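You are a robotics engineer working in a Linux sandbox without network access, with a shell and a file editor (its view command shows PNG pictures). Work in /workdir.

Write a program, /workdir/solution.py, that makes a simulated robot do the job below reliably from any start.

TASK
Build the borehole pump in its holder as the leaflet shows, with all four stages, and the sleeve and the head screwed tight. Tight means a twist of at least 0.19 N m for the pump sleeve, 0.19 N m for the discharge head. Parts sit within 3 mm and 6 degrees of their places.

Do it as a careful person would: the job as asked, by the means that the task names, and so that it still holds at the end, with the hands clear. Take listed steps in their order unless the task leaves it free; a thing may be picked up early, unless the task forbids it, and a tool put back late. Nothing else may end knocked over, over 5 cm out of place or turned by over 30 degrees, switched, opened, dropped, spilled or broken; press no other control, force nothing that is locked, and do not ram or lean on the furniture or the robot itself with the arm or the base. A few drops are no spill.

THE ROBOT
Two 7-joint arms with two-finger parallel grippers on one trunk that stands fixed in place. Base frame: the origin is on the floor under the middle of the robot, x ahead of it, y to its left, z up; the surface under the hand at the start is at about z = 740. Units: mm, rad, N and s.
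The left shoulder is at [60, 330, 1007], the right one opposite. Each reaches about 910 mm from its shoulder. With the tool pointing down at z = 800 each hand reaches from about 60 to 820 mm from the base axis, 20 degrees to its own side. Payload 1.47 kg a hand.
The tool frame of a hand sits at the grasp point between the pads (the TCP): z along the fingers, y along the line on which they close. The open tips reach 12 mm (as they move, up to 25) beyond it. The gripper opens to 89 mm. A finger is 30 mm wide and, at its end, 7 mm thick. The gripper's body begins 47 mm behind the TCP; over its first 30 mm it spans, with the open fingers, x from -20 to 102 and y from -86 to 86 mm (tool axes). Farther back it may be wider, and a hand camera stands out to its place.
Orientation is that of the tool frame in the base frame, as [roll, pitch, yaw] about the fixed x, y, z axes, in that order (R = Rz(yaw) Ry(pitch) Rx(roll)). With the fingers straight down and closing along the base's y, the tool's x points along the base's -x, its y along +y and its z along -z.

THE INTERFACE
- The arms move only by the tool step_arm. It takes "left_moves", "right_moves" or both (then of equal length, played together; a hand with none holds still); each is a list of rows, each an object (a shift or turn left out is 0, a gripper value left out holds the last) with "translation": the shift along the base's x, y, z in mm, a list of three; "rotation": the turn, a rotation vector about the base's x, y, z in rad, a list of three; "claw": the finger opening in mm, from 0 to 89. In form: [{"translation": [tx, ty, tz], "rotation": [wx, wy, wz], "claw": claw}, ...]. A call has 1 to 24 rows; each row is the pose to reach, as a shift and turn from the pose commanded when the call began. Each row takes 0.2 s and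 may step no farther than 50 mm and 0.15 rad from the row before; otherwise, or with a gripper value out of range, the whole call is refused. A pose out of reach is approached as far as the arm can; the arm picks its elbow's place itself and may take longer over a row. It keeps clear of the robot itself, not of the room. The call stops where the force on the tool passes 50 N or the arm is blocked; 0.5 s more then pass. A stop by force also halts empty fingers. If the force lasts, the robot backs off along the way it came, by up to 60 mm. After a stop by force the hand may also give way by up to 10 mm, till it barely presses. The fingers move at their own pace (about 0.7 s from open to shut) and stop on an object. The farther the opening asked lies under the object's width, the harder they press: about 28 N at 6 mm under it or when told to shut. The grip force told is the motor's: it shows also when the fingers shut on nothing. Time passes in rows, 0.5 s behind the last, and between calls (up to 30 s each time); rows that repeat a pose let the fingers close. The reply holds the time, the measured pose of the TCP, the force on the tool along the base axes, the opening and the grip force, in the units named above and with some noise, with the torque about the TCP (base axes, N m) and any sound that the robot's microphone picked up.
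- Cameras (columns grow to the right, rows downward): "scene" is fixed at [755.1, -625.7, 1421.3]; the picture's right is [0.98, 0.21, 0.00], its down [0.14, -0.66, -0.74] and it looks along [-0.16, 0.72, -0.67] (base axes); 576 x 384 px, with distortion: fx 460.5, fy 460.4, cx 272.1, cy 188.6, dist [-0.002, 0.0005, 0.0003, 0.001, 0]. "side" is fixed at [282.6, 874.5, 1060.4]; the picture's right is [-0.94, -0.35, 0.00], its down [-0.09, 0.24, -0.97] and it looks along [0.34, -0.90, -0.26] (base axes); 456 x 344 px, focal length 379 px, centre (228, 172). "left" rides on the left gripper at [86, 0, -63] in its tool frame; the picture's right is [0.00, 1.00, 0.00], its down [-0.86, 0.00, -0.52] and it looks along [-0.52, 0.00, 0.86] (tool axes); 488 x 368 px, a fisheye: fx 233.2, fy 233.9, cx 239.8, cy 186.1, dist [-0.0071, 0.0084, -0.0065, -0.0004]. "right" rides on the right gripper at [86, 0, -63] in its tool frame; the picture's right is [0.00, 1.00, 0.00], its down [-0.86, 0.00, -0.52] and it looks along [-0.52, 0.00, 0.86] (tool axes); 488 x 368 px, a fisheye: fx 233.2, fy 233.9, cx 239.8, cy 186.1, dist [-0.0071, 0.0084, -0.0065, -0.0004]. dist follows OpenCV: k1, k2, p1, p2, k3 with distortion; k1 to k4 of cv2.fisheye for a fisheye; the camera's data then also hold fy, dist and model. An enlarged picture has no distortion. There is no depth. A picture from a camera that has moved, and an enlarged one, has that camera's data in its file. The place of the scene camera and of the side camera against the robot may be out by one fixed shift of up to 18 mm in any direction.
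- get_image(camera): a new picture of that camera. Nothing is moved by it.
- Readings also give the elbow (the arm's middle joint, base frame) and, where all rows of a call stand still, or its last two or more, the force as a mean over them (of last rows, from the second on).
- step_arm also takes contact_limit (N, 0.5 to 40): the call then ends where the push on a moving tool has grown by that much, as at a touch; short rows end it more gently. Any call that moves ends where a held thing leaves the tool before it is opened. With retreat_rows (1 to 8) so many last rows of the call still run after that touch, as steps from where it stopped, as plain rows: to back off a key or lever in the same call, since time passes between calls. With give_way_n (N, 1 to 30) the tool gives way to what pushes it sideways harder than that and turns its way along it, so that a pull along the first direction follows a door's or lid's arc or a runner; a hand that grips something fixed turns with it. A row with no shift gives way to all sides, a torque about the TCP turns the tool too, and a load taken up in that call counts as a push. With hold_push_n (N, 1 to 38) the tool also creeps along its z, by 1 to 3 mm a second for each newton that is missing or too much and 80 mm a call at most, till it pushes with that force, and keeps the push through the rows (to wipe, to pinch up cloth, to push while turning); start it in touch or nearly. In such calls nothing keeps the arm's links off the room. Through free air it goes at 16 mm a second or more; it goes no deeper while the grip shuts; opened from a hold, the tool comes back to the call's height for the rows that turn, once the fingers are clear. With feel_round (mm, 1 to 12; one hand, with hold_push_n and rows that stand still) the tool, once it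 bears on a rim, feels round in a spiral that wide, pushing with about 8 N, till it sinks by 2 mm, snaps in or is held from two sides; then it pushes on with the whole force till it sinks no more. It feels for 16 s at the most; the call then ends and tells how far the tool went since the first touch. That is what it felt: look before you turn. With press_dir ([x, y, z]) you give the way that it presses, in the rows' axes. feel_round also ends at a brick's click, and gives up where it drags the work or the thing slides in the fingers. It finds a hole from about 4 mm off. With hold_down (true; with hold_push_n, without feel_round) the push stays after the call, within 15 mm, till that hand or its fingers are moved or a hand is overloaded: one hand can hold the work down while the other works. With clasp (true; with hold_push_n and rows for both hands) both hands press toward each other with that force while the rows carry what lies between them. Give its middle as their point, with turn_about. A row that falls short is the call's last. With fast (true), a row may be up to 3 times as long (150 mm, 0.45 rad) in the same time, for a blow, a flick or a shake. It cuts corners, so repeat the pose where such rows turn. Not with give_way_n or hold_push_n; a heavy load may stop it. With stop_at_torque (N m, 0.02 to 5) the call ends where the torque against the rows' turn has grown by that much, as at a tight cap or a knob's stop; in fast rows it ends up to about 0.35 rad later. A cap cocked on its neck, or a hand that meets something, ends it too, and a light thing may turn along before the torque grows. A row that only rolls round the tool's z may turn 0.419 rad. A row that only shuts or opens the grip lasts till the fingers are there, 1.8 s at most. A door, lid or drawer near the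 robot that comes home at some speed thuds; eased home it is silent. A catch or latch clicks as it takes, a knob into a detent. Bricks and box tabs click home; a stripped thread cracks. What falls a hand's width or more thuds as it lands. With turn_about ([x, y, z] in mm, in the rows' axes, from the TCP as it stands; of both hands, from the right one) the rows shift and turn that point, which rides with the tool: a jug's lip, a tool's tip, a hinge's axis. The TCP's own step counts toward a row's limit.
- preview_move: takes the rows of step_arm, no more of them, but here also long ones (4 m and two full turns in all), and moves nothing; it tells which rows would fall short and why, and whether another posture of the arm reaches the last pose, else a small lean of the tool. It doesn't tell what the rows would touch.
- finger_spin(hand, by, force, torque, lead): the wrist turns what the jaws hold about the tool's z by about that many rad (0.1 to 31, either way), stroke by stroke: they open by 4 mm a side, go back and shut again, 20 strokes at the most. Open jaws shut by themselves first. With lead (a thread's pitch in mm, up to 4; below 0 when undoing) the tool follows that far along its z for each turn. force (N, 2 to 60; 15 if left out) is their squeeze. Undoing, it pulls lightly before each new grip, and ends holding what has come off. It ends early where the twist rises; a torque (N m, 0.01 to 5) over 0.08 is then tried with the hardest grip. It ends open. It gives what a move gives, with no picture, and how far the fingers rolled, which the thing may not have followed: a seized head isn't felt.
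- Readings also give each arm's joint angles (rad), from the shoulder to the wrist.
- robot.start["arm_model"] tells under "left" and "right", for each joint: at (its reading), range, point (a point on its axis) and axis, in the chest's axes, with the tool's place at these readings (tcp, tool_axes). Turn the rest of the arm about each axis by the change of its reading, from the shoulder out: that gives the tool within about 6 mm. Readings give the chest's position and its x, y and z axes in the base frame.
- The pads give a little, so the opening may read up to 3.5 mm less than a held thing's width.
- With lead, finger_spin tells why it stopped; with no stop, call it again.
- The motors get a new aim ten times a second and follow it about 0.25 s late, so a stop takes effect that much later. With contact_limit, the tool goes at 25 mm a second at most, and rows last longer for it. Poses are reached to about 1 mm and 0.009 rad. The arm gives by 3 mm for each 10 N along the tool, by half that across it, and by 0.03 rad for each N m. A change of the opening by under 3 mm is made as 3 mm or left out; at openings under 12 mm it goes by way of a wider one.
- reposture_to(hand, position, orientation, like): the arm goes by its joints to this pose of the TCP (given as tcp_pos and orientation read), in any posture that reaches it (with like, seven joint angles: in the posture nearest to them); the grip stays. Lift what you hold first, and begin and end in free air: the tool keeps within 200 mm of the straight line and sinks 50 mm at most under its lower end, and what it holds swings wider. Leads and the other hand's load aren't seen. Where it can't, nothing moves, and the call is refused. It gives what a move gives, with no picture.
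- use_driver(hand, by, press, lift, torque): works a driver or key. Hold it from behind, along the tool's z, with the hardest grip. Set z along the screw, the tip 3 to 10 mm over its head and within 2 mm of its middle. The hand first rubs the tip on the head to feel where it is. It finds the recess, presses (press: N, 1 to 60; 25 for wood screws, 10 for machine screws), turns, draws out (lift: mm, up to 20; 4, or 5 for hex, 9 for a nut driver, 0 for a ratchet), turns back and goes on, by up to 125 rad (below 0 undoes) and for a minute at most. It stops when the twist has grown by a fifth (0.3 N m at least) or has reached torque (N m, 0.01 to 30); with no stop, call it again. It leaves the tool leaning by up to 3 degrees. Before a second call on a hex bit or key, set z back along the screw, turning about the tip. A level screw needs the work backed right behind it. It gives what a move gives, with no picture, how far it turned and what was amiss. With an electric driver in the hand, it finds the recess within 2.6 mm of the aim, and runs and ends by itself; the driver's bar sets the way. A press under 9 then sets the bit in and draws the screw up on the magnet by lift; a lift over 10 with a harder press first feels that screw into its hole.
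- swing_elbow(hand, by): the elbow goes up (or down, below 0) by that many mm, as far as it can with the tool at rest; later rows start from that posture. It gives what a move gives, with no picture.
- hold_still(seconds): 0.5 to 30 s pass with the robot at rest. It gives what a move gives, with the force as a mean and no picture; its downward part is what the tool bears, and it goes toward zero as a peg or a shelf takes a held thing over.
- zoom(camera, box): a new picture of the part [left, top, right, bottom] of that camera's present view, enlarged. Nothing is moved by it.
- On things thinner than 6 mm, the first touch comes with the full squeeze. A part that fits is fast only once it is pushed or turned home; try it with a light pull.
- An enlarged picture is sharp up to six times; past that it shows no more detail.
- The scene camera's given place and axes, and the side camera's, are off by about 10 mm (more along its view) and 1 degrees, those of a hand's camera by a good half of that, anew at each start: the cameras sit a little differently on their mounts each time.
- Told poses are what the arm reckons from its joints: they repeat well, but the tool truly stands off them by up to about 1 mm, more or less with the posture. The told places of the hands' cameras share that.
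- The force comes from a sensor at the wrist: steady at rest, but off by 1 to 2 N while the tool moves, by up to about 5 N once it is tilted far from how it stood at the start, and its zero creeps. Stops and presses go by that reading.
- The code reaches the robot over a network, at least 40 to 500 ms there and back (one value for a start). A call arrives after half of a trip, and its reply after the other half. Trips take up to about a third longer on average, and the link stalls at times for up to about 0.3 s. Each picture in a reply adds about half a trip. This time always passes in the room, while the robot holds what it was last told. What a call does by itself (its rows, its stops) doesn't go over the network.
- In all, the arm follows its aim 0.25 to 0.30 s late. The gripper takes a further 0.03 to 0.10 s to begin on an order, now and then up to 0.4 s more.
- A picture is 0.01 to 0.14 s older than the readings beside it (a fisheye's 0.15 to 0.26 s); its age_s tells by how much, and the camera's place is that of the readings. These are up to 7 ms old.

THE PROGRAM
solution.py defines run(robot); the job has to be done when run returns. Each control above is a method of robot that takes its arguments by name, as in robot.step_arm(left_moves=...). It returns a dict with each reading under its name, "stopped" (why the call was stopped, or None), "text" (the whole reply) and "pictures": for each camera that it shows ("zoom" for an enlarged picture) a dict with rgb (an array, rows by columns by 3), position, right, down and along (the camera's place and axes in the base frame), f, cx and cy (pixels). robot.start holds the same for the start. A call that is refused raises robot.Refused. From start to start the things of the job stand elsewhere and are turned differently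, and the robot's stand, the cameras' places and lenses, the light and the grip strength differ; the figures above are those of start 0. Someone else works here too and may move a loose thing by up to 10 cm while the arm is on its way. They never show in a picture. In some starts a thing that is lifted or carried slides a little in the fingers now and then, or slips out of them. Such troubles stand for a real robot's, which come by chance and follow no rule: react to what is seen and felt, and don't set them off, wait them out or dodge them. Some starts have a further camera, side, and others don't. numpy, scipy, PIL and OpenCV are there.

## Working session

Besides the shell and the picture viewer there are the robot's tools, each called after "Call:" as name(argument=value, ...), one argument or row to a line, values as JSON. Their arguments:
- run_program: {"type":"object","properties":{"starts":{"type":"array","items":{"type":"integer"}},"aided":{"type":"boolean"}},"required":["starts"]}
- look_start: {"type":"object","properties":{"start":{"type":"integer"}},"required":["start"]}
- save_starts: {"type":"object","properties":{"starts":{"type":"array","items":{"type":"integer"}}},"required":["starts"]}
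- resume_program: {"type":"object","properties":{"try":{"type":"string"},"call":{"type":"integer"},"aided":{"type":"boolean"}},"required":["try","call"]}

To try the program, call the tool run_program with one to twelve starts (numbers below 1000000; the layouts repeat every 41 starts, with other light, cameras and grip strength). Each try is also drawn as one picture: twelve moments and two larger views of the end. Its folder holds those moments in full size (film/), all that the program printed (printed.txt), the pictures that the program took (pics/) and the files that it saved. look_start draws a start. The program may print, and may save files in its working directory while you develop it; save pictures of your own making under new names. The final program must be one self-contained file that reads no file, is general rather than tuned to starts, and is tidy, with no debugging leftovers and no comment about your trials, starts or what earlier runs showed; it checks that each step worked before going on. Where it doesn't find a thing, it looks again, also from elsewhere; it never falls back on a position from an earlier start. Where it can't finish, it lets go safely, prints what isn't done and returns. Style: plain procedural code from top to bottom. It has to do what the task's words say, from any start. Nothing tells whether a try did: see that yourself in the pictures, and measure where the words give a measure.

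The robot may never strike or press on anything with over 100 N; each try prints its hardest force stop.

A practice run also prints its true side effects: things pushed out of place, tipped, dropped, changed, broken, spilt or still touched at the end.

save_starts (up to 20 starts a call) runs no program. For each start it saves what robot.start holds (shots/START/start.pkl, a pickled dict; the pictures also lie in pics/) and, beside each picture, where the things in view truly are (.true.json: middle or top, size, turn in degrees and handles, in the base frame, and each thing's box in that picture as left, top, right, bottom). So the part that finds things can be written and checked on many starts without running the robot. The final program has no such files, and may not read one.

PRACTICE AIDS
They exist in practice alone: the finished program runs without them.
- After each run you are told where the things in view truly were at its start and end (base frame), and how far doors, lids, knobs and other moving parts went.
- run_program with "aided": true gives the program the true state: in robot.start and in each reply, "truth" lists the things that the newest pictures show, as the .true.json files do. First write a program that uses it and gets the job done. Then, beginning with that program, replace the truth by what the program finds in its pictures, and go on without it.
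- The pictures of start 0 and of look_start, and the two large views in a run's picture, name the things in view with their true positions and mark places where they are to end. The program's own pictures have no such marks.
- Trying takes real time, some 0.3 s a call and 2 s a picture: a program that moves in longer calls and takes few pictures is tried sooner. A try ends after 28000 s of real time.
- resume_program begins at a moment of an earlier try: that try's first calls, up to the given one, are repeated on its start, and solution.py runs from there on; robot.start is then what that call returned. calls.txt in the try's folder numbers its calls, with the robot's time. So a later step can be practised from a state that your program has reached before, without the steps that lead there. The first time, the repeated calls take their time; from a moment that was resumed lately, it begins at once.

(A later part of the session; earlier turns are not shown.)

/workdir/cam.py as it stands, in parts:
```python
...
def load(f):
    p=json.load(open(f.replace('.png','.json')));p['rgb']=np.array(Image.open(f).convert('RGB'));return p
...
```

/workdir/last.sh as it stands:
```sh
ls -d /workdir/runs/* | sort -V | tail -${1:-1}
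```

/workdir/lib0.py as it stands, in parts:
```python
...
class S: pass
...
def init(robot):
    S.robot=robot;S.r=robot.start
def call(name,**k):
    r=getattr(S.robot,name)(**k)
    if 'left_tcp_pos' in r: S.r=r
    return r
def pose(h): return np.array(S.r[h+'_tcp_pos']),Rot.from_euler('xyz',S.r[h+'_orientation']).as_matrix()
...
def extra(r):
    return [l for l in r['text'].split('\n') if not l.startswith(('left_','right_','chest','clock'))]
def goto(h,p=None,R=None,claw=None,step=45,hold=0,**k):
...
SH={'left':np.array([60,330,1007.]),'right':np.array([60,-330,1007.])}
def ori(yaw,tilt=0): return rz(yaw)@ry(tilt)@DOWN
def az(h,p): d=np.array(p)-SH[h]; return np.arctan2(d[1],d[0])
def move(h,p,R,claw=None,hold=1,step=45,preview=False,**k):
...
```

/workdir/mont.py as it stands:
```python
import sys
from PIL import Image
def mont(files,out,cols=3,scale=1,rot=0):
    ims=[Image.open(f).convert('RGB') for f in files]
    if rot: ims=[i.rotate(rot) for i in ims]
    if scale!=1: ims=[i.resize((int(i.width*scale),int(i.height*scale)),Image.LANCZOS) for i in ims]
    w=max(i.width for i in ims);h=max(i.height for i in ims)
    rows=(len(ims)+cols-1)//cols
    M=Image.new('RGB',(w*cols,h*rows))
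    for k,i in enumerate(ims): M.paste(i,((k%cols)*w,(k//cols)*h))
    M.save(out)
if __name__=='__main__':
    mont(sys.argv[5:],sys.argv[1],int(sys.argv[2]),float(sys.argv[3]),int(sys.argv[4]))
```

```bash
cd /workdir; d=$(sh last.sh); grep -E "^(lower|   T|hover|grip)" $d/printed.txt | cut -c1-135;  python3 mont.py tmp/a.png 6 0.6 180 $(ls $d/pics/*zoom.png | tail -n 11); tail -2 $d/calls.txt
```

```text
grip t 117.3 p [376.9, 201.0, 765.5] o [3.138, 0.0, -1.955] F [0.0, -0.2, 0.2] M [0.03, -0.03, 0.0] w 40.0 27.4 stop None
hover t 125.5 p [570.4, 80.3, 925.5] o [-3.138, -0.002, -2.616] F [-0.2, 0.1, 0.1] M [0.0, -0.05, 0.01] w 40.0 27.5 stop None
lower t 129.6 p [570.5, 80.7, 849.7] o [-3.138, -0.002, -2.614] F [0.0, -0.1, 0.0] M [0.01, -0.02, 0.0] w 40.0 27.3 stop None
   T impeller ([570.0, 80.0, 833.0], 30.0, 0, [823.0, 843.0])
   T impeller ([570.0, 80.0, 823.0], 30.0, 0, [814.0, 833.0])
grip t 147.9 p [564.5, -150.1, 772.2] o [3.14, 0.0, 2.836] F [-0.3, -0.1, 0.1] M [0.02, -0.05, -0.01] w 49.1 27.4 stop None
hover t 155.0 p [570.6, 37.4, 978.7] o [3.135, 0.0, 2.832] F [-0.5, 0.5, -0.2] M [-0.07, -0.07, 0.0] w 49.1 27.3 stop None
lower t 160.5 p [571.3, 37.3, 874.8] o [3.132, 0.0, 2.833] F [-0.2, -1.1, 0.3] M [0.06, -0.04, 0.0] w 49.1 27.2 stop stopped in row 23 
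   T diffuser ([570.0, 80.0, 804.0], 52.0, 0, [794.0, 814.0])
   T diffuser ([571.0, 82.0, 805.0], 52.0, 2, [794.0, 816.0])
grip t 177.7 p [543.0, 385.4, 764.7] o [3.14, 0.004, -1.997] F [0.0, -0.2, 0.4] M [0.03, 0.0, 0.01] w 40.0 27.3 stop None
hover t 186.1 p [569.7, 80.1, 924.7] o [-3.14, 0.0, -2.475] F [-0.1, -0.1, 0.3] M [0.03, -0.02, 0.01] w 40.0 27.2 stop None
lower t 189.7 p [569.9, 79.5, 857.8] o [-3.142, 0.0, -2.482] F [-0.5, 0.1, 2.9] M [0.03, -0.06, 0.02] w 40.0 27.6 stop None
   T impeller ([571.0, 80.0, 803.0], 30.0, 0, [794.0, 813.0])
   T impeller ([571.0, 80.0, 803.0], 30.0, 0, [794.0, 813.0])
grip t 207.4 p [438.8, -146.1, 773.0] o [3.136, 0.004, 2.847] F [-0.1, 0.2, -0.1] M [-0.03, -0.02, 0.0] w 50.4 27.8 stop None
hover t 217.0 p [571.0, 82.6, 933.1] o [3.14, -0.003, 2.839] F [0.0, 0.0, -0.1] M [-0.01, -0.01, 0.0] w 50.4 27.7 stop None
lower t 220.9 p [570.8, 81.3, 867.4] o [3.14, -0.003, 2.839] F [0.1, 0.0, -0.1] M [-0.01, 0.03, 0.0] w 50.4 27.2 stop stopped in row 14
   T diffuser ([571.0, 80.0, 844.0], -41.0, 0, [834.0, 855.0])
   T diffuser ([571.0, 79.0, 804.0], 53.0, 0, [794.0, 814.0])
grip t 239.8 p [680.6, 414.3, 765.8] o [3.135, -0.004, -1.85] F [-0.1, -0.2, 0.3] M [0.03, -0.02, 0.01] w 40.0 27.1 stop None
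hover t 248.4 p [570.7, 80.5, 924.9] o [-3.138, -0.007, -2.618] F [-0.1, -0.1, 0.1] M [0.02, -0.03, 0.01] w 40.0 27.0 stop None
lower t 251.2 p [570.5, 80.2, 878.1] o [-3.138, -0.007, -2.618] F [-0.3, -0.3, 0.4] M [0.06, -0.06, 0.01] w 40.0 27.4 stop None
   T impeller ([571.0, 80.0, 823.0], 30.0, 0, [814.0, 833.0])
   T impeller ([571.0, 80.0, 823.0], 30.0, 0, [814.0, 833.0])
grip t 270.1 p [704.6, 4.8, 786.1] o [3.137, 0.006, 2.841] F [-0.2, -0.1, -0.1] M [0.01, -0.03, 0.0] w 41.6 0.1 stop None
hover t 277.5 p [570.6, 81.6, 945.5] o [-3.138, -0.002, 2.842] F [0.0, 0.1, -0.3] M [-0.02, 0.01, -0.01] w 41.6 0.0 stop None
lower t 280.3 p [570.5, 80.8, 898.2] o [-3.138, -0.002, 2.842] F [-0.2, 0.1, -0.4] M [-0.02, -0.03, 0.0] w 41.6 0.0 stop None
   T diffuser ([571.0, 79.0, 804.0], 53.0, 0, [794.0, 814.0])
   T diffuser ([571.0, 79.0, 804.0], 53.0, 0, [794.0, 814.0])
grip t 298.9 p [547.4, 210.9, 769.2] o [3.137, -0.003, -1.571] F [-0.1, -0.3, 0.4] M [0.06, -0.04, -0.01] w 50.0 26.9 stop None
hover t 307.9 p [570.2, 80.0, 929.3] o [3.14, 0.007, -2.845] F [0.0, -0.3, 0.2] M [0.06, -0.01, -0.01] w 50.0 26.9 stop None
lower t 309.9 p [570.3, 80.0, 901.4] o [3.14, 0.007, -2.845] F [-0.1, -0.1, 0.4] M [0.02, -0.02, 0.0] w 50.0 27.3 stop None
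   T spider ([571.0, 80.0, 880.0], 82.0, 1, [872.0, 888.0])
   T spider ([572.0, 80.0, 878.0], 83.0, 7, [866.0, 890.0])
grip t 320.9 p [633.4, -13.0, 876.6] o [-3.135, 0.0, -2.831] F [-0.3, -0.3, 0.5] M [0.05, -0.06, 0.0] w 9.7 0.1 stop None
hover t 327.7 p [570.5, 79.3, 1036.6] o [-3.14, 0.007, -2.848] F [-0.1, -0.2, 0.3] M [0.04, -0.02, -0.01] w 9.7 0.1 stop None
lower t 329.8 p [570.9, 79.5, 1009.7] o [3.141, 0.005, -2.848] F [-0.2, 0.0, 0.2] M [0.02, -0.04, -0.01] w 9.7 0.1 stop None
   T bush ([645.0, -38.0, 752.0], -169.0, 0, [740.0, 764.0])
   T bush ([645.0, -38.0, 752.0], -169.0, 0, [740.0, 764.0])
grip t 348.5 p [686.7, -133.1, 771.1] o [3.136, -0.009, 2.85] F [-0.1, -0.1, -0.3] M [0.01, 0.0, 0.0] w 50.4 27.4 stop None
hover t 356.7 p [570.1, 81.2, 937.1] o [-3.14, 0.0, 2.847] F [-0.1, 0.1, -0.8] M [-0.02, -0.01, 0.0] w 50.4 27.7 stop None
lower t 358.3 p [570.1, 80.8, 919.0] o [-3.138, 0.0, 2.847] F [0.0, 0.0, -0.6] M [0.0, 0.01, 0.0] w 50.4 27.7 stop None
   T seat ([570.0, 80.0, 898.0], 7.0, 0, [888.0, 907.0])
   T seat ([571.0, 82.0, 895.0], 8.0, 9, [881.0, 909.0])
grip t 372.0 p [470.0, -243.6, 780.6] o [3.138, 0.007, 2.846] F [-0.1, 0.0, -0.5] M [-0.01, 0.01, 0.0] w 12.0 21.2 stop None
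hover t 380.5 p [570.3, 81.3, 957.2] o [3.14, -0.004, 2.843] F [0.1, 0.0, -0.5] M [0.0, 0.02, 0.0] w 11.6 21.9 stop None
lower t 382.2 p [570.6, 81.0, 940.4] o [3.14, -0.004, 2.843] F [-0.1, 0.1, -0.5] M [0.0, -0.03, 0.0] w 11.6 21.3 stop None
   T poppet ([571.0, 80.0, 913.0], 155.0, 0, [899.0, 928.0])
   T poppet ([572.0, 81.0, 911.0], 159.0, 8, [894.0, 927.0])
238 385.6 s step_arm
239 385.9 s zoom
```

View /workdir/tmp/a.png

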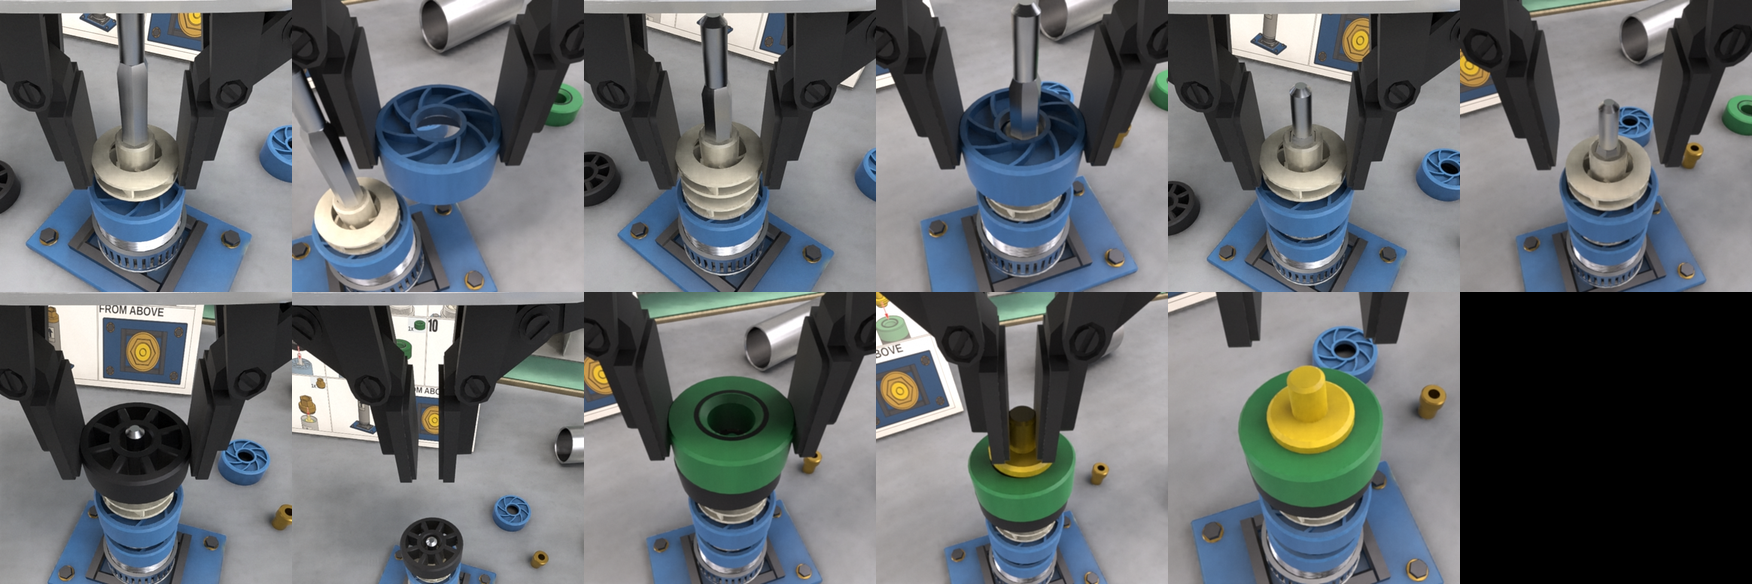

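```bash
cd /workdir; cat > e.py <<'E'
def J(h): return np.round(S.r[h+'_joint angles'],2).tolist()
def run(robot):
    init(robot)
    rng=np.random.default_rng(0)
    for h,s in (('left',1),('right',-1)):
        p=[400,s*400,1020];R=ori(s*1.2);a=az(h,p);rel=(s*1.2-a)%(2*np.pi)
        r=call('reposture_to',hand=h,position=p,orientation=Rot.from_matrix(R).as_euler('xyz').tolist(),like=[-s*a,-0.2,0,2.0,0,1.1,s*(rel-np.pi)])
        print(h,J(h),pose(h)[0],r['clock'],extra(r))
    for h,s in (('left',1),('right',-1)):
        for i in range(12):
            a=-s*rng.uniform(-0.5,0.9);d=rng.uniform(280,680);z=rng.uniform(920,1000)
            if i%3==0: a=-s*0.6;d=680;z=960
            p=SH[h]+[d*np.cos(a),d*np.sin(a),0];p[2]=z;rel=rng.uniform(0.4,5.9)
            r=move(h,p,ori(a+rel))
            e=pose(h)[0]-p;ew=Rot.from_matrix(pose(h)[1]@ori(a+rel).T).as_rotvec()
            print(h,round(a,2),int(d),int(z),round(rel,1),J(h),e.round(1),(ew*1000).round(),r['stopped'] and r['stopped'][:90],extra(r)[1:])
        p=np.array([520,s*150,950.]);R=ori(s*1.5);move(h,p,R)
        for i in range(8):
            goto(h,p,R,hold=1);print((pose(h)[0]-p).round(1),(Rot.from_matrix(pose(h)[1]@R.T).as_rotvec()*1000).round())
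        for i in range(6):
            call('step_arm',**{h+'_moves':[{'translation':[0.3,0,0]}]*2});print('step',(pose(h)[0]-p).round(1),(Rot.from_matrix(pose(h)[1]@R.T).as_rotvec()*1000).round())
        move(h,[400,s*400,1020],ori(s*1.2))
E
cat lib0.py e.py > solution.py
```

```text
(no output)
```

Call:
run_program(
  starts=[0],
  aided=true,
)

```text
start 0: the program ran to its end; ended at 148 s after 64 calls; force stops 0; side effects: none; picture: runs/012_start0/film.png
truly, at the start (base frame, mm): inlet body middle [701.0, 270.0, 813.0], turned 64.0 degrees; inlet screen middle [574.0, -56.0, 752.0], turned 141.0 degrees; stage impeller middle [376.0, 201.0, 749.0], turned 68.0 degrees; stage diffuser middle [437.0, -4.0, 750.0], turned 56.0 degrees; stage impeller middle [456.0, 169.0, 749.0], turned 44.0 degrees; stage diffuser middle [564.0, -151.0, 750.0], turned 159.0 degrees; stage impeller middle [542.0, 386.0, 749.0], turned -54.0 degrees; stage diffuser middle [438.0, -147.0, 750.0], turned -41.0 degrees; stage impeller middle [680.0, 414.0, 749.0], turned -106.0 degrees; stage diffuser middle [708.0, 6.0, 750.0], turned -106.0 degrees; bearing spider middle [547.0, 211.0, 748.0], turned 155.0 degrees; flanged shaft bush middle [645.0, -38.0, 752.0], turned -169.0 degrees; valve seat middle [686.0, -134.0, 749.0], turned 7.0 degrees; valve poppet middle [470.0, -245.0, 754.0], turned 154.0 degrees; pump sleeve middle [871.0, -116.0, 769.0], turned 19.0 degrees; discharge head middle [588.0, -287.0, 762.0], turned -83.0 degrees
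truly, at the end (base frame, mm): inlet body middle [701.0, 270.0, 813.0], turned 64.0 degrees; inlet screen middle [574.0, -56.0, 752.0], turned 141.0 degrees; stage impeller middle [376.0, 201.0, 749.0], turned 68.0 degrees; stage diffuser middle [437.0, -4.0, 750.0], turned 56.0 degrees; stage impeller middle [456.0, 169.0, 749.0], turned 44.0 degrees; stage diffuser middle [564.0, -151.0, 750.0], turned 159.0 degrees; stage impeller middle [542.0, 386.0, 749.0], turned -54.0 degrees; stage diffuser middle [438.0, -147.0, 750.0], turned -41.0 degrees; stage impeller middle [680.0, 414.0, 749.0], turned -106.0 degrees; stage diffuser middle [708.0, 6.0, 750.0], turned -106.0 degrees; bearing spider middle [547.0, 211.0, 748.0], turned 155.0 degrees; flanged shaft bush middle [645.0, -38.0, 752.0], turned -169.0 degrees; valve seat middle [686.0, -134.0, 749.0], turned 7.0 degrees; valve poppet middle [470.0, -245.0, 754.0], turned 154.0 degrees; pump sleeve middle [871.0, -116.0, 769.0], turned 19.0 degrees; discharge head middle [588.0, -287.0, 762.0], turned -83.0 degrees
 4. -2.] None []
left -0.6 680 960 2.4 [0.44, 0.9, 0.39, 0.76, -0.3, 1.52, -0.66] [ 0.6 -0.8 -0.2] [2. 2. 2.] None []
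left -0.3 408 967 2.3 [-0.05, -0.22, 0.33, 2.26, 0.08, 1.08, -0.95] [-1.   0.3 -0.1] [-3. -7. -4.] None []
left -0.05 636 938 3.8 [-0.03, 0.61, 0.11, 1.27, -0.06, 1.26, 0.72] [ 0.3  0.1 -0.4] [-6.  2.  6.] None []
[-0.3 -1.2 -0.3] [ 1.  7. -0.]
[ 0.4  0.1 -0.2] [ 4. -2.  1.]
[ 0.   1.2 -0.1] [-4. -5. -0.]
[-0.2 -1.1  0.4] [ 2.  6. -0.]
[-0.5  0.8 -0.1] [ 4. -2. -0.]
[ 0.1 -0.5 -0.1] [-3. -4. -0.]
[ 0.1 -0.7 -0.2] [3. 7. 1.]
[0.  0.5 0.2] [-3. -5.  1.]
step [0.  0.4 0.2] [-3. -5.  1.]
step [1.1 0.9 0.2] [-3. -5.  1.]
step [1.  0.8 0.2] [-3. -5.  1.]
step [1.  0.9 0.2] [-3. -5.  1.]
step [1.9 1.  0.1] [-3. -5.  1.]
step [1.8 1.  0.1] [-3. -5.  1.]
right 0.6 680 960 1.7 [0.53, 0.88, 0.15, 0.77, -0.12, 1.5, 1.46] [-0.1  0.1 -1.5] [-1. 10.  5.] None []
right 0.73 303 946 1.2 [0.51, -0.59, 0.2, 2.62, 0.12, 1.09, 1.81] [-0.4 -0.4  0.6] [  2. -11.   1.] None []
right 0.13 598 938 0.7 [0.14, 0.46, -0.02, 1.5, 0.02, 1.18, 2.45] [ 0.6 -0.1 -0.2] [ 7.  5. -5.] None []
right 0.6 680 960 3.6 [0.39, 0.91, 0.51, 0.78, -0.39, 1.52, -0.3] [ 0.2 -0.2 -0.7] [-1.  2. -6.] None []
right -0.08 548 935 5.6 [-0.77, 0.39, 0.79, 1.76, -0.3, 1.12, -2.24] [-0.5 -0.6 -0.1] [ 3.  0. -0.] None []
right 0.01 322 970 5.5 [-0.73, -0.65, 0.63, 2.49, 0.39, 1.22, -2.71] [ 0.   0.5 -0.2] [-0. -3. -2.] None []
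right 0.6 680 960 2.7 [-2.16, -1.08, 2.0, 0.74, 0.94, 1.67, 0.12] [ 0.3 -0.2 -0.4] [1. 2. 1.] None []
right 0.37 678 995 2.9 [-2.5, -1.08, 2.01, 0.54, 0.96, 1.78, -0.02] [ 0.  -1.3  1. ] [ 1. -5.  2.] None []
right 0.56 478 962 4.7 [-1.18, -0.32, 1.63, 2.0, 0.36, 1.14, -1.85] [-1.   1.8 -0.1] [ 1. -1. -0.] None []
right 0.6 680 960 5.5 [-2.24, -0.97, 2.35, 0.76, 0.62, 1.57, -2.59] [ 0.7 -0.5 -0.1] [-6. -4. -1.] None []
right -0.34 571 994 5.7 [-2.64, -0.61, 1.99, 1.5, 0.56, 1.4, -2.93] [ 0.3  0.2 -0.3] [ 5. -0.  2.] None []
right -0.48 625 998 5.7 [-3.02, -0.8, 2.07, 1.15, 0.68, 1.55, -2.85] [-0.5 -0.4  0.3] [ 1.  5. -2.] None []
[0.2 0.3 0.4] [-2.  3.  5.]
[0.1 0.3 0.4] [-2.  3. -3.]
[ 0.  -0.7 -0.8] [ 0. -6. -3.]
[-0.1  0.1  0.2] [ 0. -6. -3.]
[0.  0.1 0.2] [7. 4. 6.]
[ 0.  -0.3  0. ] [-2.  3. -3.]
[ 0.  -0.3  0. ] [-2.  3. -3.]
[-0.3  0.7  0.1] [ 0. -6.  5.]
step [-0.3  0.7  0.1] [ 0. -6.  5.]
step [ 0.6  1.  -0.1] [ 0. -6.  5.]
step [ 0.6  0.9 -0.1] [ 0. -6.  5.]
step [ 0.6  0.9 -0.1] [ 0. -6.  5.]
step [ 1.7  0.3 -0.1] [ 0. -6.  5.]
step [ 1.7  0.3 -0.1] [ 0. -6.  5.]
```

```bash
cd /workdir; d=$(sh last.sh); head -n 30 $d/printed.txt | cut -c1-300
```

```text
left [0.11, -0.47, -0.26, 2.32, -0.12, 1.28, -2.04] [ 399.9  400.  1019.7] 2.6 []
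right [0.01, -0.46, -0.18, 2.32, -0.08, 1.27, -2.07] [ 399.7 -399.9 1019.3] 5.2 []
left -0.6 680 960 0.5 [0.55, 0.86, 0.12, 0.8, -0.09, 1.49, -2.61] [-0.6  0.5 -0.3] [ 2. -0.  8.] None []
left -0.64 645 968 4.4 [0.96, 0.7, -0.54, 1.13, 0.34, 1.4, 1.1] [-0.4  0.2  0.7] [-2.  1.  3.] None []
left -0.26 654 985 0.4 [0.24, 0.7, 0.04, 1.0, -0.02, 1.44, -2.71] [ 0.2 -0.5  0.4] [-1. -2.  5.] None []
left -0.6 680 960 1.4 [0.62, 0.86, -0.04, 0.8, 0.03, 1.49, -1.78] [-0.2  0.3  0. ] [1. 1. 3.] None []
left -0.71 496 943 2.7 [0.86, 0.11, -0.15, 1.98, 0.02, 1.05, -0.43] [-0.6 -0.3 -0.5] [ 2.  1. -4.] None []
left 0.46 329 973 4.0 [0.1, -0.55, -0.48, 2.47, -0.27, 1.18, 1.06] [ 0.2 -1.1 -0.8] [2. 5. 1.] None []
left -0.6 680 960 5.8 [0.6, 0.85, 0.0, 0.81, -0.0, 1.48, 2.65] [0.2 0.6 1. ] [-0. -4. -4.] None []
left -0.46 540 975 2.5 [0.08, 0.25, 0.43, 1.74, -0.11, 1.18, -0.52] [-0.1 -0.  -0.9] [-2. -3.  1.] None []
left 0.31 568 962 2.1 [-0.43, 0.34, 0.14, 1.61, -0.05, 1.19, -1.0] [0.1 0.7 0.6] [-1.  4. -2.] None []
left -0.6 680 960 2.4 [0.44, 0.9, 0.39, 0.76, -0.3, 1.52, -0.66] [ 0.6 -0.8 -0.2] [2. 2. 2.] None []
left -0.3 408 967 2.3 [-0.05, -0.22, 0.33, 2.26, 0.08, 1.08, -0.95] [-1.   0.3 -0.1] [-3. -7. -4.] None []
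left -0.05 636 938 3.8 [-0.03, 0.61, 0.11, 1.27, -0.06, 1.26, 0.72] [ 0.3  0.1 -0.4] [-6.  2.  6.] None []
[-0.3 -1.2 -0.3] [ 1.  7. -0.]
[ 0.4  0.1 -0.2] [ 4. -2.  1.]
[ 0.   1.2 -0.1] [-4. -5. -0.]
[-0.2 -1.1  0.4] [ 2.  6. -0.]
[-0.5  0.8 -0.1] [ 4. -2. -0.]
[ 0.1 -0.5 -0.1] [-3. -4. -0.]
[ 0.1 -0.7 -0.2] [3. 7. 1.]
[0.  0.5 0.2] [-3. -5.  1.]
step [0.  0.4 0.2] [-3. -5.  1.]
step [1.1 0.9 0.2] [-3. -5.  1.]
step [1.  0.8 0.2] [-3. -5.  1.]
step [1.  0.9 0.2] [-3. -5.  1.]
step [1.9 1.  0.1] [-3. -5.  1.]
step [1.8 1.  0.1] [-3. -5.  1.]
right 0.6 680 960 1.7 [0.53, 0.88, 0.15, 0.77, -0.12, 1.5, 1.46] [-0.1  0.1 -1.5] [-1. 10.  5.] None []
right 0.73 303 946 1.2 [0.51, -0.59, 0.2, 2.62, 0.12, 1.09, 1.81] [-0.4 -0.4  0.6] [  2. -11.   1.] None []
```

```bash
cd /workdir; cat > e.py <<'E'
def run(robot):
    init(robot)
    h='left';s=1
    p=np.array([570,80,950.]);R=ori(1.5);a=az(h,p);rel=(1.5-a)%(2*np.pi)
    r=call('reposture_to',hand=h,position=p.tolist(),orientation=Rot.from_matrix(R).as_euler('xyz').tolist(),like=[-s*a,0.5,0,1.4,0,1.3,s*(rel-np.pi)])
    D=[];c=np.zeros(6)
    def st(t,w=(0,0,0),n=2):
        call('step_arm',left_moves=[{'translation':list(t),'rotation':list(w)}]*n)
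        c[:3]+=t;c[3:]+=np.array(w)*1000
        D.append([*c,*(pose(h)[0]-p),*(Rot.from_matrix(pose(h)[1]@R.T).as_rotvec()*1000),*S.r['left_joint angles']])
    st([0,0,0])
    for i in range(20): st([.2,0,0])
    for i in range(20): st([-.2,0,0])
    for i in range(12): st([0,0,-.2])
    for i in range(16): st([0,0,0],[0,.002,0])
    for i in range(16): st([0,0,0],[0,-.002,0])
    for i in range(5):
        st([0,0,10]);st([0,0,-10])
    for i in range(12): st([0,0,-3])
    np.save('q.npy',np.array(D))
E
cat lib0.py e.py > solution.py
```

```text
(no output)
```

Call:
run_program(
  starts=[0],
  aided=true,
)

```text
start 0: the program ran to its end; ended at 134 s after 108 calls; force stops 0; side effects: none; picture: runs/013_start0/film.png
truly, at the start (base frame, mm): inlet body middle [701.0, 270.0, 813.0], turned 64.0 degrees; inlet screen middle [574.0, -56.0, 752.0], turned 141.0 degrees; stage impeller middle [376.0, 201.0, 749.0], turned 68.0 degrees; stage diffuser middle [437.0, -4.0, 750.0], turned 56.0 degrees; stage impeller middle [456.0, 169.0, 749.0], turned 44.0 degrees; stage diffuser middle [564.0, -151.0, 750.0], turned 159.0 degrees; stage impeller middle [542.0, 386.0, 749.0], turned -54.0 degrees; stage diffuser middle [438.0, -147.0, 750.0], turned -41.0 degrees; stage impeller middle [680.0, 414.0, 749.0], turned -106.0 degrees; stage diffuser middle [708.0, 6.0, 750.0], turned -106.0 degrees; bearing spider middle [547.0, 211.0, 748.0], turned 155.0 degrees; flanged shaft bush middle [645.0, -38.0, 752.0], turned -169.0 degrees; valve seat middle [686.0, -134.0, 749.0], turned 7.0 degrees; valve poppet middle [470.0, -245.0, 754.0], turned 154.0 degrees; pump sleeve middle [871.0, -116.0, 769.0], turned 19.0 degrees; discharge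 head middle [588.0, -287.0, 762.0], turned -83.0 degrees
truly, at the end (base frame, mm): inlet body middle [701.0, 270.0, 813.0], turned 64.0 degrees; inlet screen middle [574.0, -56.0, 752.0], turned 141.0 degrees; stage impeller middle [376.0, 201.0, 749.0], turned 68.0 degrees; stage diffuser middle [437.0, -4.0, 750.0], turned 56.0 degrees; stage impeller middle [456.0, 169.0, 749.0], turned 44.0 degrees; stage diffuser middle [564.0, -151.0, 750.0], turned 159.0 degrees; stage impeller middle [542.0, 386.0, 749.0], turned -54.0 degrees; stage diffuser middle [438.0, -147.0, 750.0], turned -41.0 degrees; stage impeller middle [680.0, 414.0, 749.0], turned -106.0 degrees; stage diffuser middle [708.0, 6.0, 750.0], turned -106.0 degrees; bearing spider middle [547.0, 211.0, 748.0], turned 155.0 degrees; flanged shaft bush middle [645.0, -38.0, 752.0], turned -169.0 degrees; valve seat middle [686.0, -134.0, 749.0], turned 7.0 degrees; valve poppet middle [470.0, -245.0, 754.0], turned 154.0 degrees; pump sleeve middle [871.0, -116.0, 769.0], turned 19.0 degrees; discharge head middle [588.0, -287.0, 762.0], turned -83.0 degrees
```

```bash
cd /workdir; d=$(sh last.sh); python3 -c "
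import numpy as np,glob
D=np.load(glob.glob('$d/**/q.npy',recursive=True)[0])
pr=None
for i,r in enumerate(D):
    if pr is None or abs(r[6:9]-pr[6:9]).max()>0.25 or abs(r[9:12]-pr[9:12]).max()>1.5 or i>84:
        print(i,r[[0,2,4]].round(1),'->',r[6:9].round(1),r[9:12].round(),r[12:]);pr=r
"
```

```text
0 [0. 0. 0.] -> [-0.1 -0.3 -0.2] [-3. -0. -2.] [ 0.347  0.344  0.127  1.649 -0.044  1.15  -1.159]
2 [0.4 0.  0. ] -> [ 0.9 -0.1 -0.2] [-3. -0. -2.] [ 0.346  0.347  0.127  1.646 -0.044  1.152 -1.161]
7 [1.4 0.  0. ] -> [ 1.9  0.1 -0.3] [-3. -0. -2.] [ 0.346  0.349  0.127  1.642 -0.044  1.154 -1.161]
13 [2.6 0.  0. ] -> [2.8 0.1 0. ] [-3. -0. -2.] [ 0.346  0.353  0.126  1.637 -0.044  1.155 -1.162]
17 [3.4 0.  0. ] -> [ 3.5  0.5 -0.2] [-3. -0. -2.] [ 0.346  0.354  0.126  1.634 -0.044  1.155 -1.162]
25 [3. 0. 0.] -> [ 2.6  0.  -0.3] [-3. -0. -2.] [ 0.346  0.353  0.127  1.637 -0.044  1.154 -1.161]
30 [2. 0. 0.] -> [ 1.7  0.  -0.1] [-3. -0. -2.] [ 0.346  0.349  0.127  1.642 -0.044  1.154 -1.161]
35 [1. 0. 0.] -> [ 0.7 -0.6 -0.1] [-3. -0. -2.] [ 0.347  0.346  0.127  1.646 -0.044  1.152 -1.159]
40 [-0.  0.  0.] -> [ 0.3 -0.3 -0.2] [-3. -0. -2.] [ 0.346  0.344  0.127  1.649 -0.044  1.15  -1.159]
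45 [-0. -1.  0.] -> [ 0.  -0.2 -1.6] [-3.  2. -2.] [ 0.346  0.346  0.127  1.651 -0.044  1.148 -1.159]
46 [-0.  -1.2  0. ] -> [ 0.1 -0.3 -1.4] [-3. -0. -2.] [ 0.346  0.346  0.127  1.651 -0.044  1.148 -1.159]
50 [-0. -2.  0.] -> [ 0.1 -0.2 -2.6] [-3.  2. -2.] [ 0.346  0.346  0.127  1.653 -0.044  1.145 -1.159]
51 [-0.  -2.2  0. ] -> [ 0.2 -0.3 -2.4] [-3. -0. -2.] [ 0.346  0.346  0.127  1.653 -0.044  1.145 -1.159]
56 [-0.  -2.4  8. ] -> [ 0.5 -0.2 -2.3] [-4.  9. -2.] [ 0.344  0.353  0.129  1.642 -0.038  1.155 -1.164]
60 [-0.  -2.4 16. ] -> [-0.1 -0.2 -2.7] [ 2. 22. -2.] [ 0.346  0.361  0.127  1.627 -0.042  1.175 -1.161]
61 [-0.  -2.4 18. ] -> [-0.1 -0.2 -2.6] [ 1. 20. -2.] [ 0.346  0.361  0.129  1.628 -0.042  1.175 -1.162]
66 [-0.  -2.4 28. ] -> [ 0.1 -0.2 -2.6] [-0. 28. -2.] [ 0.344  0.367  0.129  1.618 -0.037  1.185 -1.166]
73 [-0.  -2.4 22. ] -> [-0.2 -0.2 -2.6] [ 1. 20. -2.] [ 0.346  0.361  0.129  1.628 -0.042  1.175 -1.162]
77 [-0.  -2.4 14. ] -> [-0.1 -0.4 -2.6] [ 4. 10. -2.] [ 0.347  0.354  0.127  1.637 -0.045  1.164 -1.157]
78 [-0.  -2.4 12. ] -> [-0.2 -0.2 -2.6] [ 4. 12. -2.] [ 0.347  0.354  0.127  1.637 -0.045  1.164 -1.157]
82 [-0.  -2.4  4. ] -> [-0.4 -0.2 -2.7] [-3.  2. -2.] [ 0.346  0.344  0.129  1.656 -0.044  1.145 -1.159]
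83 [-0.  -2.4  2. ] -> [-0.2 -0.3 -2.6] [-3. -0. -2.] [ 0.346  0.344  0.129  1.655 -0.044  1.145 -1.159]
85 [-0.   7.6  0. ] -> [-0.5  0.1  8.2] [-3. -0. -2.] [ 0.344  0.337  0.129  1.637 -0.042  1.171 -1.161]
86 [-0.  -2.4  0. ] -> [-0.2 -0.2 -2.7] [-3.  2. -2.] [ 0.344  0.346  0.129  1.655 -0.044  1.145 -1.159]
87 [-0.   7.6  0. ] -> [-0.1  0.1  7.9] [-3. -0. -2.] [ 0.344  0.339  0.131  1.634 -0.044  1.171 -1.159]
88 [-0.  -2.4  0. ] -> [-0.6  0.1 -2.8] [-3.  2. -2.] [ 0.342  0.344  0.131  1.656 -0.045  1.145 -1.159]
89 [-0.   7.6  0. ] -> [-0.1  0.2  8.1] [-3. -0. -2.] [ 0.342  0.339  0.133  1.634 -0.044  1.171 -1.159]
90 [-0.  -2.4  0. ] -> [ 0.  -0.1 -2.4] [-3.  2. -2.] [ 0.342  0.346  0.133  1.653 -0.045  1.147 -1.159]
91 [-0.   7.6  0. ] -> [-0.2  0.3  7.3] [-3. -0. -2.] [ 0.34   0.337  0.134  1.637 -0.044  1.169 -1.159]
92 [-0.  -2.4  0. ] -> [ 0.1 -0.1 -2.9] [-3.  2. -2.] [ 0.34   0.346  0.134  1.653 -0.045  1.145 -1.157]
93 [-0.   7.6  0. ] -> [-0.4  0.2  7.6] [-3. -0. -2.] [ 0.34   0.337  0.134  1.637 -0.045  1.169 -1.159]
94 [-0.  -2.4  0. ] -> [ 0.  -0.1 -2.5] [-3.  2. -2.] [ 0.34   0.346  0.134  1.653 -0.047  1.147 -1.157]
95 [-0.  -5.4  0. ] -> [-0.2  0.  -5.6] [-3.  2. -2.] [ 0.339  0.347  0.134  1.66  -0.047  1.136 -1.157]
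96 [-0.  -8.4  0. ] -> [-0.1  0.  -8.5] [-3. -0. -2.] [ 0.339  0.349  0.134  1.665 -0.047  1.129 -1.157]
97 [ -0.  -11.4   0. ] -> [ -0.2   0.1 -11.5] [-3.  2. -2.] [ 0.339  0.353  0.134  1.67  -0.047  1.122 -1.157]
98 [ -0.  -14.4   0. ] -> [  0.    0.1 -14.6] [-3.  2. -2.] [ 0.339  0.354  0.134  1.676 -0.049  1.114 -1.157]
99 [ -0.  -17.4   0. ] -> [  0.1   0.1 -17.8] [-3.  2. -2.] [ 0.339  0.358  0.134  1.681 -0.049  1.107 -1.157]
100 [ -0.  -20.4   0. ] -> [  0.3   0.  -20.8] [-3.  2. -2.] [ 0.339  0.361  0.134  1.684 -0.051  1.1   -1.155]
101 [ -0.  -23.4   0. ] -> [  0.3   0.2 -23.8] [-3.  2. -2.] [ 0.339  0.363  0.134  1.689 -0.051  1.091 -1.155]
102 [ -0.  -26.4   0. ] -> [  0.4  -0.1 -26.9] [-3.  2. -2.] [ 0.339  0.367  0.134  1.695 -0.051  1.084 -1.155]
103 [ -0.  -29.4   0. ] -> [  0.4  -0.1 -28.9] [-3.  2. -2.] [ 0.339  0.368  0.134  1.698 -0.051  1.079 -1.155]
104 [ -0.  -32.4   0. ] -> [  0.4   0.  -32. ] [-3. -0. -2.] [ 0.339  0.372  0.134  1.703 -0.052  1.07  -1.155]
105 [ -0.  -35.4   0. ] -> [  0.1   0.2 -35.4] [-3.  2. -2.] [ 0.339  0.375  0.134  1.709 -0.052  1.061 -1.154]
106 [ -0.  -38.4   0. ] -> [  0.4   0.1 -38.4] [-3.  2. -2.] [ 0.339  0.377  0.134  1.712 -0.054  1.054 -1.154]
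```

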